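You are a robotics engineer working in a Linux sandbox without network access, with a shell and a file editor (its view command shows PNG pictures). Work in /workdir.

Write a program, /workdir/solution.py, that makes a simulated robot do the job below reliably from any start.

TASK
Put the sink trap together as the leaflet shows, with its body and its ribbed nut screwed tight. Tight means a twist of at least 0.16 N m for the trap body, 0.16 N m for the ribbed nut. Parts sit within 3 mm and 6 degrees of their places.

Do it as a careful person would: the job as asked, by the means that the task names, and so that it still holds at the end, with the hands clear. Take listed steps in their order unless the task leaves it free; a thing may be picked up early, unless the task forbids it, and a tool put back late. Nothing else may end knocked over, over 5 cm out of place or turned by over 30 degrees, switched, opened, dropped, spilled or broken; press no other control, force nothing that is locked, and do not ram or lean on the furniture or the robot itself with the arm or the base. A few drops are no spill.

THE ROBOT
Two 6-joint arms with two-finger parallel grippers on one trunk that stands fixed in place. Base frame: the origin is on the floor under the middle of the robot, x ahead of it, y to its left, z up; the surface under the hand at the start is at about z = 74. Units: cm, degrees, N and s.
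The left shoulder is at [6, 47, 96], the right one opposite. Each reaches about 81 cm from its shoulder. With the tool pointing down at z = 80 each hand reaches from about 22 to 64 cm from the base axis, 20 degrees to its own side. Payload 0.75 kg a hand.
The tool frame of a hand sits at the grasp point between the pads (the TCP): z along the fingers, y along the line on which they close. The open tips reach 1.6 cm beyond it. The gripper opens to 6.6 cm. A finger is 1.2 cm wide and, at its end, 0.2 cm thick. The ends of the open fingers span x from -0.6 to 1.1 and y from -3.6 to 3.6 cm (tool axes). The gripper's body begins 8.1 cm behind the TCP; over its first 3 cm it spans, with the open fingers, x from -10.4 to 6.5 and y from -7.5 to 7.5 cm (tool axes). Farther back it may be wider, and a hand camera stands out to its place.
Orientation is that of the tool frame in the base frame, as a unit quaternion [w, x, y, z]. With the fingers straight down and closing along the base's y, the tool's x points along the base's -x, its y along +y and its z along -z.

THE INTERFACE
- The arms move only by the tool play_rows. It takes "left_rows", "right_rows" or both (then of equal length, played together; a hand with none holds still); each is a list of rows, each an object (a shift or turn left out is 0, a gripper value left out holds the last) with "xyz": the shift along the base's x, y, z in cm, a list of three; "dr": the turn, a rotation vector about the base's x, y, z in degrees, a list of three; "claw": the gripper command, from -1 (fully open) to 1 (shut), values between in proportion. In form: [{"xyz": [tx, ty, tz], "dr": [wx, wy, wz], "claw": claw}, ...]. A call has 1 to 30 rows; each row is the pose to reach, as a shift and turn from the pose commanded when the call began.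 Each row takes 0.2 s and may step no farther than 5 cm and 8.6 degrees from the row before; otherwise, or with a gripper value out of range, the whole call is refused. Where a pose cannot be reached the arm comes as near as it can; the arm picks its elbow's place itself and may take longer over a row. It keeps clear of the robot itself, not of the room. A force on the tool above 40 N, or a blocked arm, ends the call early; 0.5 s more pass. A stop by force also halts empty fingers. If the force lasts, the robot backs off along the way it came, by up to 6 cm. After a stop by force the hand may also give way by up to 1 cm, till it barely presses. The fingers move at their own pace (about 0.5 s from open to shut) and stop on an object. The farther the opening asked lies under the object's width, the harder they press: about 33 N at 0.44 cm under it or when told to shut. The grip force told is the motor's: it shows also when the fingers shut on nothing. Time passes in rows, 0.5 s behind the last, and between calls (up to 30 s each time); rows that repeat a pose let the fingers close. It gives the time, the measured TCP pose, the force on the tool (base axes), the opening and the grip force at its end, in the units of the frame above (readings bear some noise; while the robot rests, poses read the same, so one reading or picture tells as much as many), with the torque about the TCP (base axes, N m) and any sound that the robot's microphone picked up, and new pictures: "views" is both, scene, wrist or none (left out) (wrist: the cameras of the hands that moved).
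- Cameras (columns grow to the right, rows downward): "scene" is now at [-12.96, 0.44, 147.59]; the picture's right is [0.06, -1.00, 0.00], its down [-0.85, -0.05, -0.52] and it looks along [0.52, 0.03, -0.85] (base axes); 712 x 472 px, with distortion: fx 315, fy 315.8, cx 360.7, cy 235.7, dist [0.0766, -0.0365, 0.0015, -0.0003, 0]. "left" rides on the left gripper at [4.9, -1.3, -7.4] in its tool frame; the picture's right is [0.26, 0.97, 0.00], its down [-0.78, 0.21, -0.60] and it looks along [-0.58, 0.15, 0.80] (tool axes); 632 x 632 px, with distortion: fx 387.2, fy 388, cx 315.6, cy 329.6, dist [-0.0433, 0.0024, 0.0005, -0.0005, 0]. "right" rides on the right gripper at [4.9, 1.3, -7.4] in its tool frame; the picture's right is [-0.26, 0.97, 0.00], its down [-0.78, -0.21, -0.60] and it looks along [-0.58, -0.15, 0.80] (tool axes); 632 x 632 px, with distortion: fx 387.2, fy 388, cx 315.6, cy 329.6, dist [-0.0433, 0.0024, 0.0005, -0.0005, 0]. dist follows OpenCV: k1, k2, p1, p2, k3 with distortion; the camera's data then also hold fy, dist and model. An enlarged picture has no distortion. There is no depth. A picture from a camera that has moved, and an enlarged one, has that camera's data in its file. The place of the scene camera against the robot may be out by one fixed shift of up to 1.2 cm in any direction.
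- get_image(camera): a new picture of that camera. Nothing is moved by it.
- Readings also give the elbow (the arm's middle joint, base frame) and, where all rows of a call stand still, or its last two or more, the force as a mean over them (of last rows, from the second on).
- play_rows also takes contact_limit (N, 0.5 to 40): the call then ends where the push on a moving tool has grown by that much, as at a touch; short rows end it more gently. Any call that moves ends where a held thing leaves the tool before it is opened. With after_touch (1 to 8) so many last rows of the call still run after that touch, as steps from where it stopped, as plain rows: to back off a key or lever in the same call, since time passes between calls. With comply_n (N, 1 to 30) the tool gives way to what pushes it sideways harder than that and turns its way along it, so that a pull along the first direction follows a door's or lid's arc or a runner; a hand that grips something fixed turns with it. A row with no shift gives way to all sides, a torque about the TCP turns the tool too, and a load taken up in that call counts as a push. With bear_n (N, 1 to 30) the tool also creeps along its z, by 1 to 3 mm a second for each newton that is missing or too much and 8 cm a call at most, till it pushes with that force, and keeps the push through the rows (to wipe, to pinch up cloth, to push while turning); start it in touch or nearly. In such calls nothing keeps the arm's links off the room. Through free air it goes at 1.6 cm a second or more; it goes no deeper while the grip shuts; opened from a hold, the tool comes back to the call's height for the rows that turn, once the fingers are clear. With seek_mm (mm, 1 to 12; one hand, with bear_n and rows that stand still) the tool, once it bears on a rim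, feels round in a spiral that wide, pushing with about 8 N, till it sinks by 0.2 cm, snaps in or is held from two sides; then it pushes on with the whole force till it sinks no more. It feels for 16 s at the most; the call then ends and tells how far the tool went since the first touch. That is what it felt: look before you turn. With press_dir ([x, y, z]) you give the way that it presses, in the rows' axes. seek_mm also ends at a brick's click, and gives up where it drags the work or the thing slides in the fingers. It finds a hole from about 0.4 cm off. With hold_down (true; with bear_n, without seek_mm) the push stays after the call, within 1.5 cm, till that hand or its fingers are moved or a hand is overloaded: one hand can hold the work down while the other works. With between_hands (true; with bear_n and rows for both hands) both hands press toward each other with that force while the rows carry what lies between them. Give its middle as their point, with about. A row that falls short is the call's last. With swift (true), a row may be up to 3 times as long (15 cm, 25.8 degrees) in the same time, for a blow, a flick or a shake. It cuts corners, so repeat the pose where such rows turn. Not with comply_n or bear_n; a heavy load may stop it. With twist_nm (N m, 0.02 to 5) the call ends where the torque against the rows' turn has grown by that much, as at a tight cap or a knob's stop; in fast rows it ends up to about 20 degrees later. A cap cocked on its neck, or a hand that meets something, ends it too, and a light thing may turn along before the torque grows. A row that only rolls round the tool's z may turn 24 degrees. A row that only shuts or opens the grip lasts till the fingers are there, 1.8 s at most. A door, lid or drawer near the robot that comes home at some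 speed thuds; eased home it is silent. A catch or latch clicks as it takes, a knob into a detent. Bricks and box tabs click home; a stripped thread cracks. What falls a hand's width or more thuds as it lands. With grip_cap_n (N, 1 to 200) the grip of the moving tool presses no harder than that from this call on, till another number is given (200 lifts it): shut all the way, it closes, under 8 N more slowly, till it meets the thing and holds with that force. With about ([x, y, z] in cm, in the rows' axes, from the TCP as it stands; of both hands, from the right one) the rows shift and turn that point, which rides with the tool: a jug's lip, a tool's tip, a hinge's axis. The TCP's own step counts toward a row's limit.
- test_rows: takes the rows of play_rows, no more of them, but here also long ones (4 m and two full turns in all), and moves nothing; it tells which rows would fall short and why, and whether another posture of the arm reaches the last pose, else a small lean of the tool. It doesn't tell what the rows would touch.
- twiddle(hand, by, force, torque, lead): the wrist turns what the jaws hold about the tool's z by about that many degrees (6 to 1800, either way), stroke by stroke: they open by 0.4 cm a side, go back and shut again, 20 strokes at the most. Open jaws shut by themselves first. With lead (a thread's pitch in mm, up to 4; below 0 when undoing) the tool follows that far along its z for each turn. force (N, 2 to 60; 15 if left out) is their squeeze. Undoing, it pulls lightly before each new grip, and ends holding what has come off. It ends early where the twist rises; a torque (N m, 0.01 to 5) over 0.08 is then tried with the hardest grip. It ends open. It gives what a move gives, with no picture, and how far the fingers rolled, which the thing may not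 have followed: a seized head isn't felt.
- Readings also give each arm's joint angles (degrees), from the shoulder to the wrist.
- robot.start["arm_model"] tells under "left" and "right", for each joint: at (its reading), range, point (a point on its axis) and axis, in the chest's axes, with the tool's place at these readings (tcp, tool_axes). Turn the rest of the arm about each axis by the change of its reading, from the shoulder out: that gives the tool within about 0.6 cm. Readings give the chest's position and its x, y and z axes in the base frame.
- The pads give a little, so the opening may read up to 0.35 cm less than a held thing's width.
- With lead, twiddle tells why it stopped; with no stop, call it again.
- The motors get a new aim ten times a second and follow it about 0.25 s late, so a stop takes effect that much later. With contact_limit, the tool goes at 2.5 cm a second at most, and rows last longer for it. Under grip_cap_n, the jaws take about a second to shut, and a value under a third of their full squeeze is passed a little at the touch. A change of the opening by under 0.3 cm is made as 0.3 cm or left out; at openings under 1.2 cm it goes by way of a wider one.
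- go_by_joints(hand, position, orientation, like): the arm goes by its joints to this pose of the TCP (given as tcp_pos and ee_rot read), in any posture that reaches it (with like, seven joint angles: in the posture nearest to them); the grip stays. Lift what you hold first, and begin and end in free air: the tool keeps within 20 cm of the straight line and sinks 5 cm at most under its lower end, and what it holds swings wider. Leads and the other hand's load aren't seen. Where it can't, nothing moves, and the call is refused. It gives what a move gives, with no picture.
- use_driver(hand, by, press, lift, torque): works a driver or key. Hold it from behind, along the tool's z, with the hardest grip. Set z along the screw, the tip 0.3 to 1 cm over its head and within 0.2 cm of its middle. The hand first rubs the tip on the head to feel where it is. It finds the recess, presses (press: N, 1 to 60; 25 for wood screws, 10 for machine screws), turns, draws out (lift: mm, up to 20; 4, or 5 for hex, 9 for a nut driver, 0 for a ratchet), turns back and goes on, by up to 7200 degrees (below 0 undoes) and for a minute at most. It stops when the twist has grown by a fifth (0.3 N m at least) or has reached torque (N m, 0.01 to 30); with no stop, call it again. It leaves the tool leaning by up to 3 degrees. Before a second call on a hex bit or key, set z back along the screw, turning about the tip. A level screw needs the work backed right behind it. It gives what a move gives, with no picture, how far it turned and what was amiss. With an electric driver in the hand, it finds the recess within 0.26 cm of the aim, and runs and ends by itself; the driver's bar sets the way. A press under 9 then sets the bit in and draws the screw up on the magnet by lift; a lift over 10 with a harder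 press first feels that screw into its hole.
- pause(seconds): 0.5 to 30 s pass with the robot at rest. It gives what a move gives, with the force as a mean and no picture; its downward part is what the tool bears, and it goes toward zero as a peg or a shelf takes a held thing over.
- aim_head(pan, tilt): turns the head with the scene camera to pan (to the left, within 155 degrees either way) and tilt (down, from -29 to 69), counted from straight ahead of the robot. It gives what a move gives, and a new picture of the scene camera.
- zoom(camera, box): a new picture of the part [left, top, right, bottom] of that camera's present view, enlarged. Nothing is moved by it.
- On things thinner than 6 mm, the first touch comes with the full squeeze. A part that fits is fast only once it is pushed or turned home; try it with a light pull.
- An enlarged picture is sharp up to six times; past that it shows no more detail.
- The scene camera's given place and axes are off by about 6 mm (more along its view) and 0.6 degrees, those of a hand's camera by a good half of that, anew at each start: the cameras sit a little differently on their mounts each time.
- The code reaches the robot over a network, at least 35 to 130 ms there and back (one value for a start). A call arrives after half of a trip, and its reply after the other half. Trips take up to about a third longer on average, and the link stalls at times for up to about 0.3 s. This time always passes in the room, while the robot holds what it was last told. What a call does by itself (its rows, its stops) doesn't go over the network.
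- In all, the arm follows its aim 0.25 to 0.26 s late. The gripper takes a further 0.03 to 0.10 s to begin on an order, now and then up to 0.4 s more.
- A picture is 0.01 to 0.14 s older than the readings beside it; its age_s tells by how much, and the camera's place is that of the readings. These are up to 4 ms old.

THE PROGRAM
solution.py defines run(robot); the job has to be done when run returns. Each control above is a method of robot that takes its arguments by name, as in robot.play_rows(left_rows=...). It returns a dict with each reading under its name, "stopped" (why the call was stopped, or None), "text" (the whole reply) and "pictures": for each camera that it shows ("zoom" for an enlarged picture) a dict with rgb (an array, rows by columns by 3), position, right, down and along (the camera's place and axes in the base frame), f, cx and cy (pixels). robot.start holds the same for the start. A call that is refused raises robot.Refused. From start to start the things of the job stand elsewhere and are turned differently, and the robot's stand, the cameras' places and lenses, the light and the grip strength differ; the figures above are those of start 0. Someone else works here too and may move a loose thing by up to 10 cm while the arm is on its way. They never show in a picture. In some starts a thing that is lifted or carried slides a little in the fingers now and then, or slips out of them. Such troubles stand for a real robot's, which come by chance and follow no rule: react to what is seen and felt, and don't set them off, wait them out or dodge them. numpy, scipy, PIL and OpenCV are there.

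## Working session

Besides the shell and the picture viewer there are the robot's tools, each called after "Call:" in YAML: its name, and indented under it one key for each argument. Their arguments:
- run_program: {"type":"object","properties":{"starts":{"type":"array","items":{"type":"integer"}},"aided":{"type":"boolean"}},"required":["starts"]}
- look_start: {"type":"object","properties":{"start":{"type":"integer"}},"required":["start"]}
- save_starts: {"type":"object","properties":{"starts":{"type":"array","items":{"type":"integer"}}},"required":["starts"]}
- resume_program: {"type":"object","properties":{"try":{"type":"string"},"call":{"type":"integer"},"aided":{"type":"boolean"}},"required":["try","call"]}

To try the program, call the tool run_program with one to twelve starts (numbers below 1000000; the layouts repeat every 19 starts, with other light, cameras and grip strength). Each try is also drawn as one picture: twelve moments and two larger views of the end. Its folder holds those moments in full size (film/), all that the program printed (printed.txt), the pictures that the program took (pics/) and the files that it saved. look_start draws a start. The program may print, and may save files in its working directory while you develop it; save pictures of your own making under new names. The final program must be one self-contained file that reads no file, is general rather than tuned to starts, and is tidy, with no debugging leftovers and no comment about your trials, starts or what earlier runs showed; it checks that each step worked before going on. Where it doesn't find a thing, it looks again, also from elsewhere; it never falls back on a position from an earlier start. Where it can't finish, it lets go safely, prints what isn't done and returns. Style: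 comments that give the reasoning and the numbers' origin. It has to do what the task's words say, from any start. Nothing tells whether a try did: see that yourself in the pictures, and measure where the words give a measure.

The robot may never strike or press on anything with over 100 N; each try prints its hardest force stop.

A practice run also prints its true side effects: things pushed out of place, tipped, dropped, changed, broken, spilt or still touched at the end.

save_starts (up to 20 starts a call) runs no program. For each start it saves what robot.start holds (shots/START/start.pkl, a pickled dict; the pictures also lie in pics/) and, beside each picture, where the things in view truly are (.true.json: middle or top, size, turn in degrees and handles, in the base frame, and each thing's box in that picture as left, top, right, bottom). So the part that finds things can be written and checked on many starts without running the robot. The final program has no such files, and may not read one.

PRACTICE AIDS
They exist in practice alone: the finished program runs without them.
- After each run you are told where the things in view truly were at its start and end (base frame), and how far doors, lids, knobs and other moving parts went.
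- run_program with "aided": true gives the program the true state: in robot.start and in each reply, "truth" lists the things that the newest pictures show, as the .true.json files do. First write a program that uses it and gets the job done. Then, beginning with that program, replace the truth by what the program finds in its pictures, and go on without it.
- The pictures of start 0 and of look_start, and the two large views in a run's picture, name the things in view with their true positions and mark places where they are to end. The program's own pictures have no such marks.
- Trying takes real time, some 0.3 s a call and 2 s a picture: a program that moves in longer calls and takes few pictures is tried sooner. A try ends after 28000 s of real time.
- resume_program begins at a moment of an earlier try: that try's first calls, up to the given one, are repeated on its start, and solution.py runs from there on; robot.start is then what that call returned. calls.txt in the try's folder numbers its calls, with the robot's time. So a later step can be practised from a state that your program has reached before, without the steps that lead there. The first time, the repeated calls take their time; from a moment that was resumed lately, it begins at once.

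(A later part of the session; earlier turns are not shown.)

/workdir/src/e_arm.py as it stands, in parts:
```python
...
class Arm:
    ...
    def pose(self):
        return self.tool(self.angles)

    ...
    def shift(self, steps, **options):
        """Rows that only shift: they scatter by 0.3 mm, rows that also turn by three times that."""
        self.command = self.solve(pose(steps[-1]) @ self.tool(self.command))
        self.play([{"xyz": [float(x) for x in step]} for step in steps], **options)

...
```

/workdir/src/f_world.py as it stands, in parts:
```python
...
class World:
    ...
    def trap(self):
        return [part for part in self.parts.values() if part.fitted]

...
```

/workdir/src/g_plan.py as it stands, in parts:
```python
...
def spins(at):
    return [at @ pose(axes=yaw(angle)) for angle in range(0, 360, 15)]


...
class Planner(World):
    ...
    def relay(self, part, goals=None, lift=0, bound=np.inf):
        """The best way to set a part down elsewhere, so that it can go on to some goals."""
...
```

```bash
cd /workdir; cat src/i_job.py
```

```text
# ------------------------------------------------------------------------------------------
# The job.
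# ------------------------------------------------------------------------------------------
# What each part goes onto, and the heights on that at which it enters and comes to rest.
JOINTS = {BASKET: (BOWL, 5.6, 0.35), SEAL: (BOWL, 5.6, 4.2), BODY: (BOWL, 5.6, 5.5), PIPE: (BODY, 8.0, 5.8),
          WASHER: (PIPE, 8.5, 2.2), NUT: (PIPE, 6.58, 1.9), SOCKET: (PIPE, 8.5, 6.7),
          GRID: (SOCKET, 4.0, 2.42), STOPPER: (GRID, 1.8, 0.25)}
THREADS, PITCH = {BODY: 0.9, NUT: 0.9}, 0.3     # how far the screwed parts sink, and in one turn
TUBES = {SEAL: 2.5, WASHER: 1.6}                # the radius of what each ring goes over
# The task asks for 0.16 N m.  The roll joint's own friction adds up to 0.05 to the reading, and
# its noise is some 0.02, so a reading of 0.25 is safely tight, and 0.32 is aimed at.
TIGHT, FIRM = 0.25, 0.32
STROKE = 300        # degrees; the roll joint has 344
TRIES = 8           # for each step; setting a part down to take it anew is one of them


def seat_of(part):
    """The place on its support nearest to where a part is; a screwed one may be on its way down."""
    rest = JOINTS[part.shape][2]
    height = np.clip(part.local[2, 3], rest - THREADS.get(part.shape, 0), rest)
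    return pose(height * UP, yaw(bearing(part.local[:3, 0])))


class Job(Hands):
    def support(self, part):
        return self.parts[JOINTS[part.shape][0]]

    def top(self):
        """The point on the trap's axis that is level with its highest part."""
        height = max(apply(part.pose, part.shape.height * UP)[2] for part in self.trap())
        return np.r_[self.parts[BOWL].pose[:2, 3], height]

    def cameras(self, arm):
        return [arm.camera, self.scene if arm.other.parked else arm.other.camera]

    def prepare(self):
        for arm in self.arms:
            arm.settle()
            self.move(arm, arm.by_joints(arm.angles, arm.solve(arm.parking)))
            arm.parked = True
        self.find_board()
        self.survey()
        for arm in self.arms:
            self.calibrate(arm)
        self.find_board()       # the scene camera's error is known by now, too
        self.survey()
        # Each ring lies on two bars that run along x, 1 cm past it on either side.
        self.bars = [self.parts[ring].pose[:3, 3] + [(x * (ring.radius + 1), y * ring.radius, -0.1)
                                                     for x in np.linspace(-1, 1, 9) for y in (-0.42, 0.42)]
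                     for ring in RINGS if self.parts[ring].found]
        self.prepared = True

    def stand(self, bowl):
        """The trap is built where both hands reach it and have room; the bowl is taken there."""
        self.site = bowl.pose[:3, 3]
        best = min(self.places(1.0, -4.2), key=self.site_cost)
        # Moving it is worth a small gain at first, and only a large one once it is loaded.
        if lean(bowl.pose) > 3 or self.site_cost(self.site) > self.site_cost(best) + (4 if bowl.fitted else 0.7):
            self.site, bowl.fitted = best, len(self.trap()) > 1
            goals = spins(pose(best))
            plan = self.plan(bowl, bowl.pose, goals, 0)
            return self.shift(bowl, plan if plan.arm else self.relay(bowl, goals))
        bowl.fitted = True

    def add(self, part):
        """Take a part to the trap, by way of the board if no one grip serves at both ends."""
        support, (_, entry, rest) = self.support(part), JOINTS[part.shape]
        goals = spins(upright(support.pose) @ pose((entry + 0.7 if part.shape in RINGS else rest) * UP))
        lift = self.top()[2] + 2 - goals[0][2, 3]
        if part.shape is PIPE and lean(part.pose) > 45 and part.pose[0, 2] > 0:     # its ends are alike
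            part.local = part.local @ pose(PIPE.height * UP, pitch(180))
        plan = self.plan(part, part.pose, goals, lift)
        # A cost of 6 is a grip with 6 mm of room, or at the limit of a joint and rolled as well.
        relay = self.relay(part, goals, lift, plan.cost - 2) if plan.cost > 6 else Plan()
        if relay.arm or not plan.arm:
            return self.shift(part, relay)
        arm = plan.arm
        self.pick(part, plan)
        self.go(arm, pose(lift * UP) @ plan.goal @ inverse(part.local), sinking=True)
        self.observe_from(arm.other, apply(support.pose, support.shape.height * UP))
        (self.hook if part.shape in RINGS else self.insert)(arm, plan.goal)
        self.release(arm, support)
        self.withdraw(arm)
        self.inspect(part, self.cameras(arm))
        if not part.fitted:
            raise Trouble(f"the {part.shape.name} isn't in its place")

    def sight_support(self, views, support, shares=(1, 5)):
        """The trap is loose on the board and its upper parts have play, so a touch shifts them."""
        bowl = self.parts[BOWL]
        for share in shares:
            self.belief.loosen(bowl, [0.07 * share, 0.07 * share, 0, 0, 0, 0])
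            if self.sight(views, support, [[0.01, 0.01, 0.01, 0.4 * share, 0.4 * share, 0]], support.local[:3, 3]):
                return True
        return False

    def aim(self, arm, shares=(1, 5)):
        """Measure the load against the mouth of its support, with both hands' cameras."""
        part, support = arm.load, self.support(arm.load)
        points = apply(support.pose, support.shape.skin)
        views = self.watch(arm, self.cameras(arm), corners(points[points[:, 2] > points[:, 2].max() - 6], 0.5))
        if not views or not self.sight_support(views, support, shares):
            raise Trouble(f"the {part.shape.name} isn't seen over the {support.shape.name}")

    def insert(self, arm, goal):
        """Lower the load into its support.  The tightest fits have 0.5 mm of play, so it may land
        on the rim; then it goes up and tries again, later on a little off the measured axis."""
        part, support, (_, entry, rest) = arm.load, self.support(arm.load), JOINTS[arm.load.shape]

        def mark(height):
            return apply(support.pose, height * UP) + aside

        def sink(height, **options):
            return arm.glide(mark(height), part.local[:3, 3], **options)
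        self.aim(arm)
        for aside in [0, 0, *(0.07 * heading(angle) for angle in range(0, 1000, 144))]:
            axes = turn(swing(goal[:3, 2], support.pose[:3, 2])) @ goal[:3, :3]
            self.move(arm, arm.run_up(pose(mark(entry + 1.3), axes) @ inverse(part.local)), sinking=True)
            sink(entry + 0.25)
            self.aim(arm)
            depth = max(entry - 0.6, rest)
            sink(depth)
            if part.pose[2, 3] < mark(depth)[2] + 0.25:
                # It is only let down, not pressed: the loose trap would rock.
                return sink(rest + 0.1, within=0.1)
        raise Trouble(f"the {part.shape.name} doesn't go in")

    def hook_pose(self, arm, goal):
        """The tool's pose in which a ring is tilted by 8 mm across, its far side 2 mm down behind
        the tube.  Also that side's inner edge in the tool frame, the way from it to the fingers
        (which is across the arm), and the tilt as a rotation vector."""
        ring, tube = arm.load, TUBES[arm.load.shape]
        rim = apply(self.support(ring).pose, JOINTS[ring.shape][1] * UP)
        pinched = unit(apply(inverse(ring.local), PINCH) * [1, 1, 0])
        way = np.cross(UP, heading(bearing(rim - arm.shoulder)))
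        way *= np.sign(way @ goal[:3, :3] @ pinched)
        tilt = np.degrees(0.4 / tube) * np.cross(way, UP)
        tool = pose(axes=turn(tilt) @ yaw(bearing(way) - bearing(pinched))) @ inverse(ring.local)
        edge = apply(ring.local, -ring.shape.solids[0].start[:, 0].min() * pinched)
        return pose(rim - tube * way - 0.2 * UP - apply(tool, edge)) @ tool, edge, way, tilt

    def hook(self, arm, goal):
        """A ring has 0.4 mm of play, and a finger inside it.  Its far side is hooked behind the tube
        and drawn snug, which centres it.  Let go so, it would jam; so it is first rocked level, with
        the fingertips down on the rim.  Only if it is then seen round the tube is it let go."""
        ring, support, entry = arm.load, self.support(arm.load), JOINTS[arm.load.shape][1]
        for _ in range(4):
            for height in (2.5, 1.3):
                self.aim(arm)
                tool, edge, way, tilt = self.hook_pose(arm, goal)
                hover = pose(height * UP - 0.25 * way) @ tool
                self.move(arm, arm.straight(arm.pose, hover)[:-1] + arm.run_up(hover), sinking=True)
            arm.glide(apply(tool, edge) - 0.25 * way, edge, within=0.08)
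            arm.sidestep(apply(tool, edge) + 0.17 * way, edge)
            # Enough of the 8 mm of tilt is kept for the far side to stay 3.5 mm down.
            tips = skin(fingers_at(arm.width), np.eye(4))
            free = apply(inverse(ring.local), tips)[:, 2].min()
            vector = (np.clip(0.35 - free, 0.05, 0.4) / 0.8 - 1) * tilt
            level = about(apply(arm.pose, edge), vector) @ arm.pose
            arm.rock(edge, vector, apply(level, tips)[:, 2].min() - apply(support.pose, entry * UP)[2])
            self.aim(arm, shares=(5,))
            place = apply(inverse(support.pose), ring.pose[:3, 3])
            if length(place[:2]) < 0.2 and place[2] < entry - 0.03:
                return
            self.withdraw(arm, 2.5)
        raise Trouble(f"the {ring.shape.name} doesn't go over the {support.shape.name}")

    def tinted(self, views, ring):
        """A ring's outline is much like that of what it lies against, so its colour has to tell:
        the share of its outer wall that looks more like the ring than like its support."""
        support, shares = self.support(ring), [0.0]
        expected = np.subtract(TINTS[ring.shape], TINTS[support.shape])
        wall = apply(ring.pose, [ring.shape.radius * heading(angle) + ring.shape.middle for angle in range(0, 360, 10)])
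        for view in views:
            shown = wall[ring.thing().visible(view, wall, self.in_the_way(view.camera, ring))]
            behind = support.thing().face(view, self.in_the_way(view.camera, support))
            if len(shown) > 3 and len(behind) > 3:
                tints = view.tints(shown) - view.tint(behind)
                shares.append(np.mean(tint_misfit(tints, expected) < tint_misfit(tints, 0)))
        return max(shares)

    def perches(self, views, part):
        """The likeliest poses of a part that has stuck on its way in, or hangs on the rim."""
        (_, entry, rest), seat, middle = JOINTS[part.shape], seat_of(part)[:3, :3], part.shape.middle
        guesses = [pose(height * UP, seat) for height in np.arange(rest + 0.5, entry + 0.7, 0.5)]
        for (tilt, aside), angle, sunk in itertools.product(((12, 0), (24, 0), (45, 0.6)), range(0, 360, 30), (0, 0.55)):
            guesses.append(about(middle + entry * UP, tilt * heading(angle), aside * heading(angle - 90) - sunk * UP)
                           @ pose(entry * UP, seat))

        def merit(guess):
            part.local = guess
            slides = [slide_search(view, part.thing(), self.in_the_way(view.camera, part), 0.25) for view in views]
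            return np.mean([found[0][0] if found else 0 for found in slides]) + (
                self.tinted(views, part) if part.shape in RINGS else 0)
        return sorted(guesses, key=merit)[-8:]

    def inspect(self, part, cameras):
        """See whether a part is in its place on the trap, somewhere else on it, or not there."""
        support, (_, entry, rest) = self.support(part), JOINTS[part.shape]
        if part.carrier is not support:
            part.local, part.carrier = pose(rest * UP), support
        part.local, part.found = seat_of(part), True
        region = np.r_[skin(part.members, part.pose), skin(part.members, support.pose @ pose(entry * UP)),
                       apply(support.pose, support.shape.skin)]
        views = [self.picture(camera, corners(region, 0.8)) for camera in cameras]
        self.sight_support(views, support)

        def seen(guesses, spread):
            return (self.measure_from(guesses, spread, views, part)
                    and (part.shape not in RINGS or self.tinted(views, part) > 0.5))
        part.found = (seen([part.local], [0.06, 0.06, 0.15, 1.5, 1.5, 6])
                      or seen(self.perches(views, part), [0.25, 0.25, 0.3, 5, 5, 10]))
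        # The task allows 3 mm and 6 degrees; the rest is left for the measurement.
        miss = inverse(seat_of(part)) @ part.local
        part.fitted = part.found and length(miss[:3, 3]) < 0.25 and lean(miss) < 4.5
        if not part.found:
            part.carrier = None

    def review(self, part):
        """After a mishap: has the part got onto the trap, and are the ones before it still on?"""
        cameras = [arm.camera for arm in self.arms if self.observe_from(arm, self.top() - 3 * UP)] or [self.scene]
        earlier = [other for other in self.trap()[:0:-1] if other is not part]
        for other in [part] * bool(part.carrier or not part.found) + earlier:
            if not other.tight:
                self.inspect(other, cameras)
            if other.fitted:
                break
        for arm in self.arms:
            self.park(arm)

    def screw(self, part):
        """Turn a part down its thread, stroke by stroke, with the tool upright on its axis."""
        arm = self.arms[np.argmin(self.reaches(part.pose[:3, 3]))]
        tips, home = PINCH * UP, JOINTS[part.shape][2] - THREADS[part.shape]

        def over(height, way=1):
            tool = pose(apply(part.pose, GRIPS[part.shape][1] * UP) + height * UP + tips, DOWN)
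            return tool @ pose(axes=yaw(-way * STROKE / 2 - arm.solve(tool)[5] + arm.offset.value[5]))
        arm.open_to(opening(part.shape))
        self.go(arm, over(3))
        self.observe_from(arm.other, apply(part.pose, part.pivot))
        twist = 0.0
        for _ in range(8):      # three turns make four strokes
            self.inspect(part, self.cameras(arm))
            if not part.fitted:
                raise Trouble(f"the {part.shape.name} isn't on its thread")
            if twist > TIGHT and part.local[2, 3] < home + 0.2:
                break
            way = -1 if twist > TIGHT else 1        # one that binds before it is down is cocked
            self.go(arm, over(2, way), sinking=True)
            arm.glide(apply(over(0, way), tips), tips)
            twist = self.stroke(arm, part, way)
            self.withdraw(arm, 2.6)
        else:
            raise Trouble(f"the {part.shape.name} doesn't get tight")
        part.tight = twist
        # At the last the whole trap turns on the board, and the outlet with it.
        body = self.parts[BODY]
        views = [self.picture(camera, corners(apply(body.pose, BODY.centre)[None], 8)) for camera in self.cameras(arm)]
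        self.measure_from([seat_of(body) @ pose(axes=yaw(angle)) for angle in range(-90, 21, 15)],
                          [0.05, 0.05, 0.05, 0.3, 0.3, 6], views, body)
        self.withdraw(arm)

    def stroke(self, arm, part, way):
        """Grip, turn once and let go.  Returns the twist if the thread came to its end, else 0.
        No hand fits under this one to hold the bowl; pressed down with 18 N, its rubber foot
        holds about 0.25 N m, and then slips, so that the thread can't be overtightened."""
        arm.open_to(0.0)
        if not fits_width(arm, part.shape):
            raise Trouble(f"the fingers didn't get the {part.shape.name}")
        start, twist = arm.read[5], 0.0
        step = way * STROKE / 5 * (ROLL + PITCH / 360 * arm.sinking(arm.angles))
        arm.send([arm.command + arm.push(18)] * 2)
        for _ in range(5):
            turned = arm.send([arm.command + step] * 2, twist_nm=0.25 if way > 0 else 0.5)
            if not turned or arm.twist > 0.2:
                twist = self.tighten(arm) if way > 0 else 0.0
                break
        arm.settle()
        arm.open_to(opening(part.shape))
        angle = arm.read[5] - start
        part.local = part.local @ pose(-angle / 360 * PITCH * UP, yaw(-angle))
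        self.belief.loosen(self.parts[BOWL], [0.2, 0.2, 0, 0, 0, 0])
        return twist

    def tighten(self, arm):
        """Press harder, but well under the stop at 40 N, and tug in steps of 6 degrees; the foot
        creeps away from smaller ones.  Returns the mean of the two highest twists read."""
        arm.settle()
        arm.send([arm.command + arm.push(24)] * 2)
        twists = [0.0, 0.0]
        while (len(twists) < 8 and np.mean(twists[-2:]) < FIRM and arm.read[5] < HIGHEST[5] - 6
               and arm.send([arm.command + 6 * ROLL])):
            twists = sorted(twists + [arm.twist])
        return float(np.mean(twists[-2:]))

    def left_to_do(self):
        """The steps that remain, in the leaflet's order, as (name, method, part)."""
        bowl = self.parts[BOWL]
        steps = [("stand the bowl", self.stand, bowl)] * (not bowl.fitted or length(bowl.pose[:3, 3] - self.site) > 3)
        for shape in PARTS[1:]:
            part = self.parts[shape]
            steps += [(f"fit the {shape.name}", self.add, part)] * (not part.fitted)
            steps += [(f"screw the {shape.name} tight", self.screw, part)] * (shape in THREADS and not part.tight)
        return steps

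    def advance(self, troubled):
        """Look at how things stand, and do the next step."""
        if not self.prepared:
            return self.prepare()
        for part in self.trap()[1:]:        # what the touches of the last step taught is stale
            part.local = seat_of(part)
            self.belief.forget(part, [0.02, 0.02, 0.02, 0.7, 0.7, 3], part.local[:3, 3])
        self.survey()
        bowl, part = self.parts[BOWL], self.left_to_do()[0][2]
        if troubled and part is not bowl and bowl.found:
            self.review(part)
        for _, step, part in self.left_to_do()[:1]:
            for needed in (bowl, part):
                if not needed.found:
                    self.comb(needed)
                if not needed.found:
                    raise Trouble(f"the {needed.shape.name} isn't to be found")
            # A part that stands within 2 cm of the trap would soon be out of the hands' reach.
            for other in self.parts.values() if part is not bowl else ():
                if (other.found and not other.carrier and other not in (part, bowl) and not other.shifted
                        and gap([(BOWL, np.eye(4))], bowl.pose, skin(other.members, other.pose)) < 2):
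                    other.shifted = True
                    return self.shift(other, self.relay(other))
            step(part)

    def recover(self):
        for arm in self.arms:
            for anywhere in (False, False, True):
                with contextlib.suppress(Trouble):
                    self.free(arm, anywhere)
                    break

    def work(self, troubled=False):
        tries = collections.Counter()
        while self.left_to_do() and tries[name := self.left_to_do()[0][0]] < TRIES:
            tries[name] += 1
            try:
                self.advance(troubled)
                troubled = False
            except Trouble as trouble:
                print(f"To {name}: {trouble}.")
                troubled = True
                if self.board is not None:
                    self.recover()
        for arm in self.arms if self.board is not None else ():
            with contextlib.suppress(Trouble):
                self.park(arm)


def run(robot):
    job = Job(robot)
    job.work()
    if job.left_to_do():
        print("Not done:", ", ".join(name for name, _, _ in job.left_to_do()) + ".")
    else:
        print("The trap is together; the twists read", ", ".join(
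            f"{job.parts[shape].tight:.2f} N m at the {shape.name}" for shape in THREADS) + ".")
```

```bash
cd /workdir; cat rec.py build.py lg.sh x2.py
```

```text
# ---- dev only: recorder / checkpoints / logging
import pickle, os, glob, io, traceback, time as _time
np.set_printoptions(precision=2,suppress=True,linewidth=220)
DRAW=False; TROUBLED=False
def LOG(*a): print(*a,file=open('out.txt','a'))
class Rec:
    def __init__(s,robot):
        s.r=robot; s.start=robot.start; s.Refused=robot.Refused; s.log=[]; s.truth={}; s.n=0; s.t=0; s.fmax=0; s.keep('start',{},robot.start)
    def keep(s,name,kw,r):
        c=dict(r); c['pictures']={k:{a:b for a,b in p.items() if a!='rgb'} for k,p in r.get('pictures',{}).items()}; c.pop('text',None)
        s.log.append((name,kw,c)); s.t=r.get('time_s',s.t)
        for t in r.get('truth') or []: s.truth[t['name'].split()[-1]]=dict(t,n=s.n)
        for l in (r.get('text') or '').split('\n'):
            if any(w in l for w in ('sound','heard','thud','crack','click')) or (l.startswith('stopped') and 'torque grew' not in l): LOG('  !!',s.n,name,l[:200])
    def __getattr__(s,name):
        def call(**kw):
            s.n+=1
            try: r=getattr(s.r,name)(**kw)
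            except s.Refused as e: LOG('  !! refused',s.n,name,str(e)[:300]); raise
            s.keep(name,kw,r); return r
        return call
    def save(s): pickle.dump(s.log,open('log.pkl','wb'))
def _named():
    d={k:v for k,v in globals().items() if isinstance(v,(Shape,type))}
    d['F1'],d['F-1']=FINGERS[1],FINGERS[-1]; return d
def checkpoint(W,label):
    W.arms[0].call(W.robot.pause,seconds=0.5)
    ids={id(v):k for k,v in _named().items() if not isinstance(v,type) or v.__module__==World.__module__}; ids[id(W.robot)]='robot'
    class P(pickle.Pickler):
        def persistent_id(s,o): return ids.get(id(o))
        def reducer_override(s,o):
            if id(type(o)) in ids and not isinstance(o,type):
                d=dict(o.__dict__)
                if isinstance(o,View): d['_edges']={}; d['_layers']={}; d['rgb']=None
                return object.__new__,(type(o),),d
            return NotImplemented
    r=W.robot; key='%.2f_%.2f_%.2f'%(r.t,*r.log[-1][2]['left_tcp_pos'][:2])
    P(open(f'state_{key}.pkl','wb')).dump((W,r.truth,r.n)); LOG('== %s  t %.1f n %d (call %d)'%(label,r.t,r.n,len(r.log)-1))
def restore(robot):
    if not robot.start.get('time_s'): return None
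    key='%.2f_%.2f_%.2f'%(robot.start['time_s'],*robot.start['left_tcp_pos'][:2]); fs=sorted(glob.glob(f'/workdir/runs/*/state_{key}.pkl'))
    if not fs: fs=sorted(glob.glob('/workdir/runs/*/state_%.2f_*.pkl'%robot.start['time_s']))
    d=_named(); d['robot']=robot
    class U(pickle.Unpickler):
        def persistent_load(s,k): return d[k]
    W,T,n=U(open(fs[-1],'rb')).load(); robot.truth={**T,**robot.truth}; robot.n=n
    for a in W.arms: a.note(robot.start)
    return W
def tr(W,*names):
    return ' '.join('%s%s t%d z%.1f%s'%(n[:4],t['centre'][:2],t['tilt'],t['foot_top_z'][0],'' if W.robot.n-t['n']<4 else '?') for n in names for t in [W.robot.truth.get(n)] if t)
def _wrap(cls,name):
    def deco(f):
        old=getattr(cls,name); setattr(cls,name,lambda self,*a,**k: f(old,self,*a,**k))
    return deco
@_wrap(World,'fit')
def _(old,self,view,part):
    t=old(self,view,part); self._fit=t and (t.match,t.seen); return t
@_wrap(World,'measure')
def _(old,self,view,part):
    before=part.pose; ok=old(self,view,part); d=Thing(part.members,before).motion_to(part.pose)
    LOG('     m',self.robot.n,view.camera.name,part.shape.name,{True:'+',False:'-',None:'?'}[ok],'%.2f/%.0f'%(self._fit or (0,0)),d[:3],'rot %.1f lean %.1f'%(length(d[3:]),lean(part.pose)),part.pose[:3,3])
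    view.pose=view.camera.pose
    if DRAW or ok is False:
        im=cv2.cvtColor(view.rgb,cv2.COLOR_RGB2BGR)
        for u,v in part.thing().outline(view,self.in_the_way(view.camera,part))[1]: cv2.circle(im,(int(u*8),int(v*8)),6,(0,0,255),-1,16,3)
        cv2.imwrite('m%04d_%s_%s.jpg'%(self.robot.n,view.camera.name,part.shape.name),im)
    return ok
@_wrap(World,'search')
def _(old,self,views,parts,**k):
    old(self,views,parts,**k)
    if parts: LOG('  search',self.robot.n,*['%s%s l%.0f'%(p.shape.name[:4],p.pose[:2,3],lean(p.pose)) if p.found else '**'+p.shape.name for p in parts])
@_wrap(Arm,'shift')
def _(old,self,steps,**k):
    old(self,steps,**k)
    if getattr(self,'_goal',None) is not None:
        self._trace.append('%.0f,%.0f,%.0f(%.0f|%.0f)'%(*(100*(self._goal[0]-apply(self.pose,self._goal[1]))@yaw(self.angles[0])),100*self.behind(),self.force[2]))
@_wrap(Arm,'glide')
def _(old,self,goal,point,**k):
    self._goal=(goal,point); self._trace=['%.0f,%.0f,%.0f(|%.0f)'%(*(100*(goal-apply(self.pose,point))@yaw(self.angles[0])),self.force[2])]
    ok=old(self,goal,point,**k); self._goal=None
    LOG('    glide',self.robot.n,ok,*self._trace); return ok
@_wrap(Hands,'pick')
def _(old,self,part,plan):
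    g=plan.grip; LOG('  pick',part.shape.name,plan.arm.side,'cost %.1f slant %.0f'%(plan.cost,-np.degrees(np.arctan2(g[2,0],-g[2,2]))),'q',plan.arm.solve(part.pose@g).round(0),'->',plan.arm.solve(plan.goal@g).round(0),plan.goal[:3,3],tr(self,part.shape.name))
    old(self,part,plan); LOG('  held',self.robot.n,plan.arm.width,'lean %.1f'%lean(part.pose),tr(self,part.shape.name))
@_wrap(Job,'aim')
def _(old,self,arm,**k):
    old(self,arm,**k); p=arm.load; s=self.support(p); rel=inverse(s.pose)@p.pose
    LOG('   aim',self.robot.n,rel[:3,3]@s.pose[:3,:3].T@yaw(arm.angles[0]),'lean %.1f'%lean(rel),tr(self,p.shape.name,s.shape.name))
@_wrap(Job,'inspect')
def _(old,self,part,cameras):
    old(self,part,cameras); LOG('  inspect',self.robot.n,part.shape.name,part.found,part.fitted,part.local[:3,3],'lean %.1f'%lean(part.local),tr(self,part.shape.name,self.support(part).shape.name))
@_wrap(Job,'stroke')
def _(old,self,arm,part,way):
    k=len(self.robot.log); t=old(self,arm,part,way)
    LOG('  stroke',self.robot.n,way,'%.2f'%t,*['%.0f:%.2f/%.0f'%(c[arm.side+'_joint angles'][6],-Rotation.from_quat(np.roll(c[arm.side+'_ee_rot'],-1)).as_matrix()[:,2]@c[arm.side+'_torque'],length(c[arm.side+'_force'])) for _,_,c in self.robot.log[k:]]); return t
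@_wrap(Job,'advance')
def _(old,self,troubled):
    checkpoint(self,self.left_to_do()[0][0]+(' (again)' if troubled else ''))
    try: old(self,troubled)
    except Trouble as e: LOG('  TROUBLE',self.robot.n,e); raise
@_wrap(Job,'prepare')
def _(old,self):
    old(self); LOG('  board',self.board.mean(0),tr(self,'board'),*[a.offset.value for a in self.arms])
    LOG('  errors',*['%s%s'%(s.name[:3],(p.pose[:2,3]-self.robot.truth[s.name]['centre'][:2]).round(1)) for s,p in self.parts.items() if s.name in self.robot.truth and s is not BODY])
_Job=Job
def run(robot):
    robot=Rec(robot); t0=_time.time()
    try:
        job=restore(robot) or Job(robot); job.work(*[True]*(TROUBLED and bool(robot.start.get('time_s'))))
        print('left:',[n for n,_,_ in job.left_to_do()][:1],'twists',[round(job.parts[s].tight,2) for s in THREADS],'calls',robot.n,'t',robot.t,'real %.0f'%(_time.time()-t0))
    except Exception: LOG(traceback.format_exc()); print(traceback.format_exc()[-600:])
    finally: robot.save()
import sys,glob
# python3 build.py [devfile]  -> solution.py
src=''.join(open(f).read() for f in sorted(glob.glob('/workdir/src/*.py')))
for f in sys.argv[1:]: src+='\n\n'+open(f).read()
open('/workdir/solution.py','w').write(src)
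compile(src,'solution.py','exec'); print(len(src.split('\n')),'lines')
#!/bin/bash
# lg.sh RUNDIR-suffix [pattern to drop] : compact log
d=$(ls -d /workdir/runs/*$1 | tail -1); echo $d; grep -v "${2:-^     m \|^    glide}" $d/out.txt | cut -c1-${W:-200} | tail -${N:-100}
TROUBLED=True
```

```bash
cd /workdir; python3 - <<'E'
s=open('src/i_job.py').read()
s=s.replace("""            self.site, bowl.fitted = best, len(self.trap()) > 1
            goals = spins(pose(best))
            plan = self.plan(bowl, bowl.pose, goals, 0)
            return self.shift(bowl, plan if plan.arm else self.relay(bowl, goals))
        bowl.fitted = True
""","""            goals = spins(pose(best))
            plan = self.plan(bowl, bowl.pose, goals, 0)
            if plan.arm or len(self.trap()) < 2:    # a loaded one that can't be taken is left where it is
                self.site, bowl.fitted = best, len(self.trap()) > 1
                return self.shift(bowl, plan if plan.arm else self.relay(bowl, goals))
        bowl.fitted = True
""")
open('src/i_job.py','w').write(s)
E
python3 build.py rec.py
```

```text
2114 lines
```

Call:
run_program:
  starts: [2,3,4,5,7,8]
  aided: true

```text
start 2: the program ran to its end; ended at 1507 s after 825 calls; force stops 0; side effects: none; picture: runs/046_start2/film.png
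truly, at the start (base frame, cm): dirt basket middle [39.8, 22.8, 78.2], turned 151.0 degrees; trap seal middle [34.5, 6.5, 75.8], turned -90.0 degrees; inlet pipe middle [56.2, -3.0, 79.0], turned -78.0 degrees; pipe washer middle [34.5, -23.5, 75.9], turned -90.0 degrees; waste socket middle [42.4, -47.5, 76.8], turned -65.0 degrees; waste grid middle [55.4, -38.7, 75.7], turned 102.0 degrees; waste stopper middle [35.2, -14.9, 76.4], turned -168.0 degrees; trap body middle [56.4, 21.6, 77.4], turned -147.0 degrees; ribbed nut middle [43.8, -38.8, 75.9], turned 164.0 degrees; trap bowl middle [47.0, -8.5, 77.6], turned -90.0 degrees; prep board middle [43.0, -8.5, 74.8], turned -90.0 degrees; leaflet middle [70.8, -16.8, 87.3], turned -91.0 degrees
truly, at the end (base frame, cm): dirt basket middle [30.3, -5.3, 78.6], turned -112.0 degrees; inlet pipe middle [30.2, -5.4, 89.4], turned -122.0 degrees; waste socket middle [30.2, -5.4, 93.9], turned 143.0 degrees; waste grid middle [30.3, -5.4, 95.2], turned 13.0 degrees; waste stopper middle [30.3, -5.4, 96.2], turned 70.0 degrees; trap body middle [28.8, -5.1, 83.4], turned 166.0 degrees; ribbed nut middle [30.2, -5.4, 87.3], turned -70.0 degrees; trap bowl middle [30.2, -5.4, 77.6], turned -179.0 degrees
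To fit the seal: the seal isn't in its place.
To fit the seal: the seal isn't in its place.
To fit the seal: there is no way to move the basket.
To fit the grid: the grid isn't where it was.
left: [] twists [0.33, 0.4] calls 825 t 1507.5 real 1617

start 3: the program ran to its end; ended at 1163 s after 668 calls; force stops 0; side effects: none; picture: runs/046_start3/film.png
truly, at the start (base frame, cm): dirt basket middle [52.8, 3.8, 78.2], turned 10.0 degrees; trap seal middle [34.5, 6.5, 75.8], turned -90.0 degrees; inlet pipe middle [55.8, 28.4, 79.0], turned 153.0 degrees; pipe washer middle [34.5, -23.5, 75.9], turned -90.0 degrees; waste socket middle [34.8, -5.7, 76.8], turned -177.0 degrees; waste grid middle [33.0, -43.3, 75.7], turned 95.0 degrees; waste stopper middle [49.0, -22.6, 76.4], turned 29.0 degrees; trap body middle [38.0, 25.7, 77.4], turned -127.0 degrees; ribbed nut middle [55.4, -15.5, 75.9], turned -80.0 degrees; trap bowl middle [47.0, -8.5, 77.6], turned -90.0 degrees; prep board middle [43.0, -8.5, 74.8], turned -90.0 degrees; leaflet middle [73.4, -3.2, 87.3], turned -92.0 degrees
truly, at the end (base frame, cm): dirt basket middle [41.9, -8.3, 78.6], turned -88.0 degrees; trap seal middle [42.0, -8.3, 79.2], turned 162.0 degrees; inlet pipe middle [42.0, -8.3, 89.4], turned 48.0 degrees; waste socket middle [42.0, -8.3, 93.9], turned -84.0 degrees; waste grid middle [42.0, -8.4, 95.2], turned -86.0 degrees; waste stopper middle [41.9, -8.4, 96.2], turned 52.0 degrees; trap body middle [42.6, -9.6, 83.4], turned -67.0 degrees; ribbed nut middle [42.0, -8.3, 87.3], turned -132.0 degrees; trap bowl middle [42.0, -8.3, 77.6], turned 180.0 degrees
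left: [] twists [0.37, 0.35] calls 668 t 1162.7 real 1326

start 4: the program ran to its end; ended at 1186 s after 516 calls; force stops 0; side effects: none; picture: runs/046_start4/film.png
truly, at the start (base frame, cm): dirt basket middle [37.0, 33.3, 78.2], turned -107.0 degrees; trap seal middle [34.5, 16.5, 75.8], turned -90.0 degrees; inlet pipe middle [43.1, 10.2, 79.0], turned -158.0 degrees; pipe washer middle [34.5, -13.5, 75.9], turned -90.0 degrees; waste socket middle [51.7, -26.4, 76.8], turned 170.0 degrees; waste grid middle [34.0, 1.4, 75.7], turned 83.0 degrees; waste stopper middle [53.9, -8.9, 76.4], turned -10.0 degrees; trap body middle [56.1, 31.9, 77.4], turned 51.0 degrees; ribbed nut middle [44.0, -41.9, 75.8], turned -58.0 degrees; trap bowl middle [47.0, 1.5, 77.6], turned -90.0 degrees; prep board middle [43.0, 1.5, 74.8], turned -90.0 degrees; leaflet middle [72.1, 0.4, 87.3], turned -87.0 degrees
truly, at the end (base frame, cm): trap seal middle [41.3, -4.6, 79.7], turned 54.0 degrees; inlet pipe middle [43.1, 10.2, 79.0], turned -158.0 degrees; pipe washer middle [34.5, -13.5, 75.9], turned -90.0 degrees; waste socket middle [51.7, -26.4, 76.8], turned 171.0 degrees; waste grid middle [34.0, 1.4, 75.7], turned 83.0 degrees; waste stopper middle [53.9, -8.9, 76.4], turned -10.0 degrees; trap body middle [43.5, -3.1, 84.5], turned 44.0 degrees; ribbed nut middle [44.0, -41.9, 75.8], turned -58.0 degrees
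To fit the basket: the basket isn't where it was.
To fit the seal: the seal isn't in its place.
To fit the body: the body isn't in its place.
To fit the body: the basket isn't to be found.
To fit the basket: there is no way to move the basket.
To fit the basket: the basket isn't to be found.
To fit the basket: there is no way to move the basket.
To fit the basket: there is no way to move the basket.
To fit the basket: there is no way to move the basket.
To fit the basket: the basket isn't to be found.
left: ['fit the basket'] twists [0.0, 0.0] calls 516 t 1185.7 real 1669

start 5: the program ran to its end; ended at 1427 s after 761 calls; force stops 0; side effects: none; picture: runs/046_start5/film.png
truly, at the start (base frame, cm): dirt basket middle [39.8, -5.7, 78.2], turned 165.0 degrees; trap seal middle [34.5, 11.5, 75.8], turned -90.0 degrees; inlet pipe middle [51.8, 37.6, 79.0], turned -52.0 degrees; pipe washer middle [34.5, -18.5, 75.9], turned -90.0 degrees; waste socket middle [52.5, -14.7, 76.8], turned 33.0 degrees; waste grid middle [52.8, -33.8, 75.7], turned -158.0 degrees; waste stopper middle [37.7, -37.0, 76.4], turned -56.0 degrees; trap body middle [46.8, 9.8, 77.4], turned 162.0 degrees; ribbed nut middle [32.3, -25.6, 75.9], turned 16.0 degrees; trap bowl middle [47.0, -3.5, 77.6], turned -90.0 degrees; prep board middle [43.0, -3.5, 74.8], turned -90.0 degrees
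truly, at the end (base frame, cm): trap seal middle [30.7, 2.0, 79.2], turned -133.0 degrees; inlet pipe middle [30.7, 2.0, 89.4], turned -162.0 degrees; pipe washer middle [30.7, 1.9, 91.8], turned 130.0 degrees; waste socket middle [52.5, -14.7, 76.8], turned 33.0 degrees; waste grid middle [52.8, -33.8, 75.7], turned -158.0 degrees; waste stopper middle [37.7, -37.0, 76.4], turned -56.0 degrees; trap body middle [31.9, 1.3, 83.4], turned -29.0 degrees; ribbed nut middle [32.3, -25.6, 75.9], turned 16.0 degrees
To stand the bowl: the right arm was stopped (stopped in row 5 (right hand): the held thing left the tool; the commanded pose is now the measured one).
To fit the washer: the washer isn't in its place.
To fit the washer: there is no way to move the pipe.
To fit the pipe: the washer isn't seen in the fingers.
To fit the washer: the pipe isn't where it was.
To fit the washer: there is no way to move the washer.
To fit the washer: the washer isn't in its place.
To fit the washer: there is no way to move the washer.
To fit the washer: there is no way to move the washer.
To fit the washer: there is no way to move the washer.
left: ['fit the washer'] twists [0.33, 0.0] calls 761 t 1426.6 real 1642

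start 7: the program ran to its end; ended at 781 s after 387 calls; force stops 0; side effects: none; picture: runs/046_start7/film.png
truly, at the start (base frame, cm): dirt basket middle [42.5, 31.5, 78.2], turned -172.0 degrees; trap seal middle [29.5, 16.5, 75.8], turned -90.0 degrees; inlet pipe middle [31.1, 6.2, 79.0], turned -109.0 degrees; pipe washer middle [29.5, -13.5, 75.9], turned -90.0 degrees; waste socket middle [41.6, -7.5, 76.8], turned -117.0 degrees; waste grid middle [46.1, -27.4, 75.7], turned -132.0 degrees; waste stopper middle [34.8, -24.7, 76.4], turned -126.0 degrees; trap body middle [51.2, 38.6, 77.4], turned 83.0 degrees; ribbed nut middle [30.3, -39.1, 75.9], turned 147.0 degrees; trap bowl middle [42.0, 1.5, 77.6], turned -90.0 degrees; prep board middle [38.0, 1.5, 74.8], turned -90.0 degrees
truly, at the end (base frame, cm): dirt basket middle [27.4, -3.6, 78.6], turned 46.0 degrees; trap seal middle [27.5, -3.7, 79.9], turned -171.0 degrees; inlet pipe middle [31.1, 6.2, 79.0], turned -109.0 degrees; pipe washer middle [29.5, -13.5, 75.9], turned -90.0 degrees; waste socket middle [41.6, -7.5, 76.8], turned -117.0 degrees; waste grid middle [46.1, -27.4, 75.7], turned -132.0 degrees; waste stopper middle [34.8, -24.7, 76.4], turned -126.0 degrees; trap body middle [51.2, 38.6, 77.4], turned 83.0 degrees; ribbed nut middle [30.3, -39.1, 75.9], turned 147.0 degrees
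To fit the seal: the seal isn't in its place.
To fit the seal: the seal isn't in its place.
To fit the seal: there is no way to move the seal.
To fit the seal: there is no way to move the basket.
To fit the basket: the seal isn't in its place.
To fit the seal: there is no way to move the seal.
To fit the seal: there is no way to move the seal.
To fit the seal: there is no way to move the seal.
To fit the seal: there is no way to move the seal.
left: ['fit the seal'] twists [0.0, 0.0] calls 387 t 781.0 real 810

start 8: the program ran to its end; ended at 1945 s after 595 calls; force stops 0; side effects: none; picture: runs/046_start8/film.png
truly, at the start (base frame, cm): dirt basket middle [55.6, 32.2, 78.2], turned -7.0 degrees; trap seal middle [39.5, 6.5, 75.8], turned -90.0 degrees; inlet pipe middle [63.1, 26.5, 79.0], turned -12.0 degrees; pipe washer middle [39.5, -23.5, 75.9], turned -90.0 degrees; waste socket middle [48.3, -40.4, 76.8], turned -122.0 degrees; waste grid middle [38.1, -46.3, 75.7], turned 115.0 degrees; waste stopper middle [38.3, -29.0, 76.4], turned 114.0 degrees; trap body middle [50.8, 0.7, 77.4], turned -22.0 degrees; ribbed nut middle [37.6, -12.6, 75.9], turned -58.0 degrees; trap bowl middle [52.0, -8.5, 77.6], turned -90.0 degrees; prep board middle [48.0, -8.5, 74.8], turned -90.0 degrees
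truly, at the end (base frame, cm): trap seal middle [35.7, -3.3, 80.1], turned -94.0 degrees; inlet pipe middle [63.1, 26.5, 79.0], turned -12.0 degrees; pipe washer middle [39.5, -23.5, 75.9], turned -90.0 degrees; waste socket middle [48.3, -40.4, 76.8], turned -122.0 degrees; waste grid middle [38.1, -46.3, 75.7], turned 115.0 degrees; waste stopper middle [38.3, -29.0, 76.4], turned 113.0 degrees; trap body middle [37.4, -1.9, 84.5], turned 49.0 degrees; ribbed nut middle [37.6, -12.6, 75.9], turned -58.0 degrees
To fit the seal: the seal isn't in its place.
To fit the seal: there is no way to move the seal.
To fit the seal: there is no way to move the seal.
To fit the seal: there is no way to move the seal.
To fit the seal: there is no way to move the seal.
To fit the seal: there is no way to move the seal.
To fit the seal: the body isn't in its place.
To fit the body: the basket isn't to be found.
To fit the basket: the basket isn't to be found.
To fit the basket: the basket isn't to be found.
To fit the basket: the basket isn't to be found.
To fit the basket: the basket isn't to be found.
To fit the basket: the basket isn't to be found.
To fit the basket: the basket isn't to be found.
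To fit the basket: the basket isn't to be found.
left: ['fit the basket'] twists [0.0, 0.0] calls 595 t 1945.0 real 2464
```

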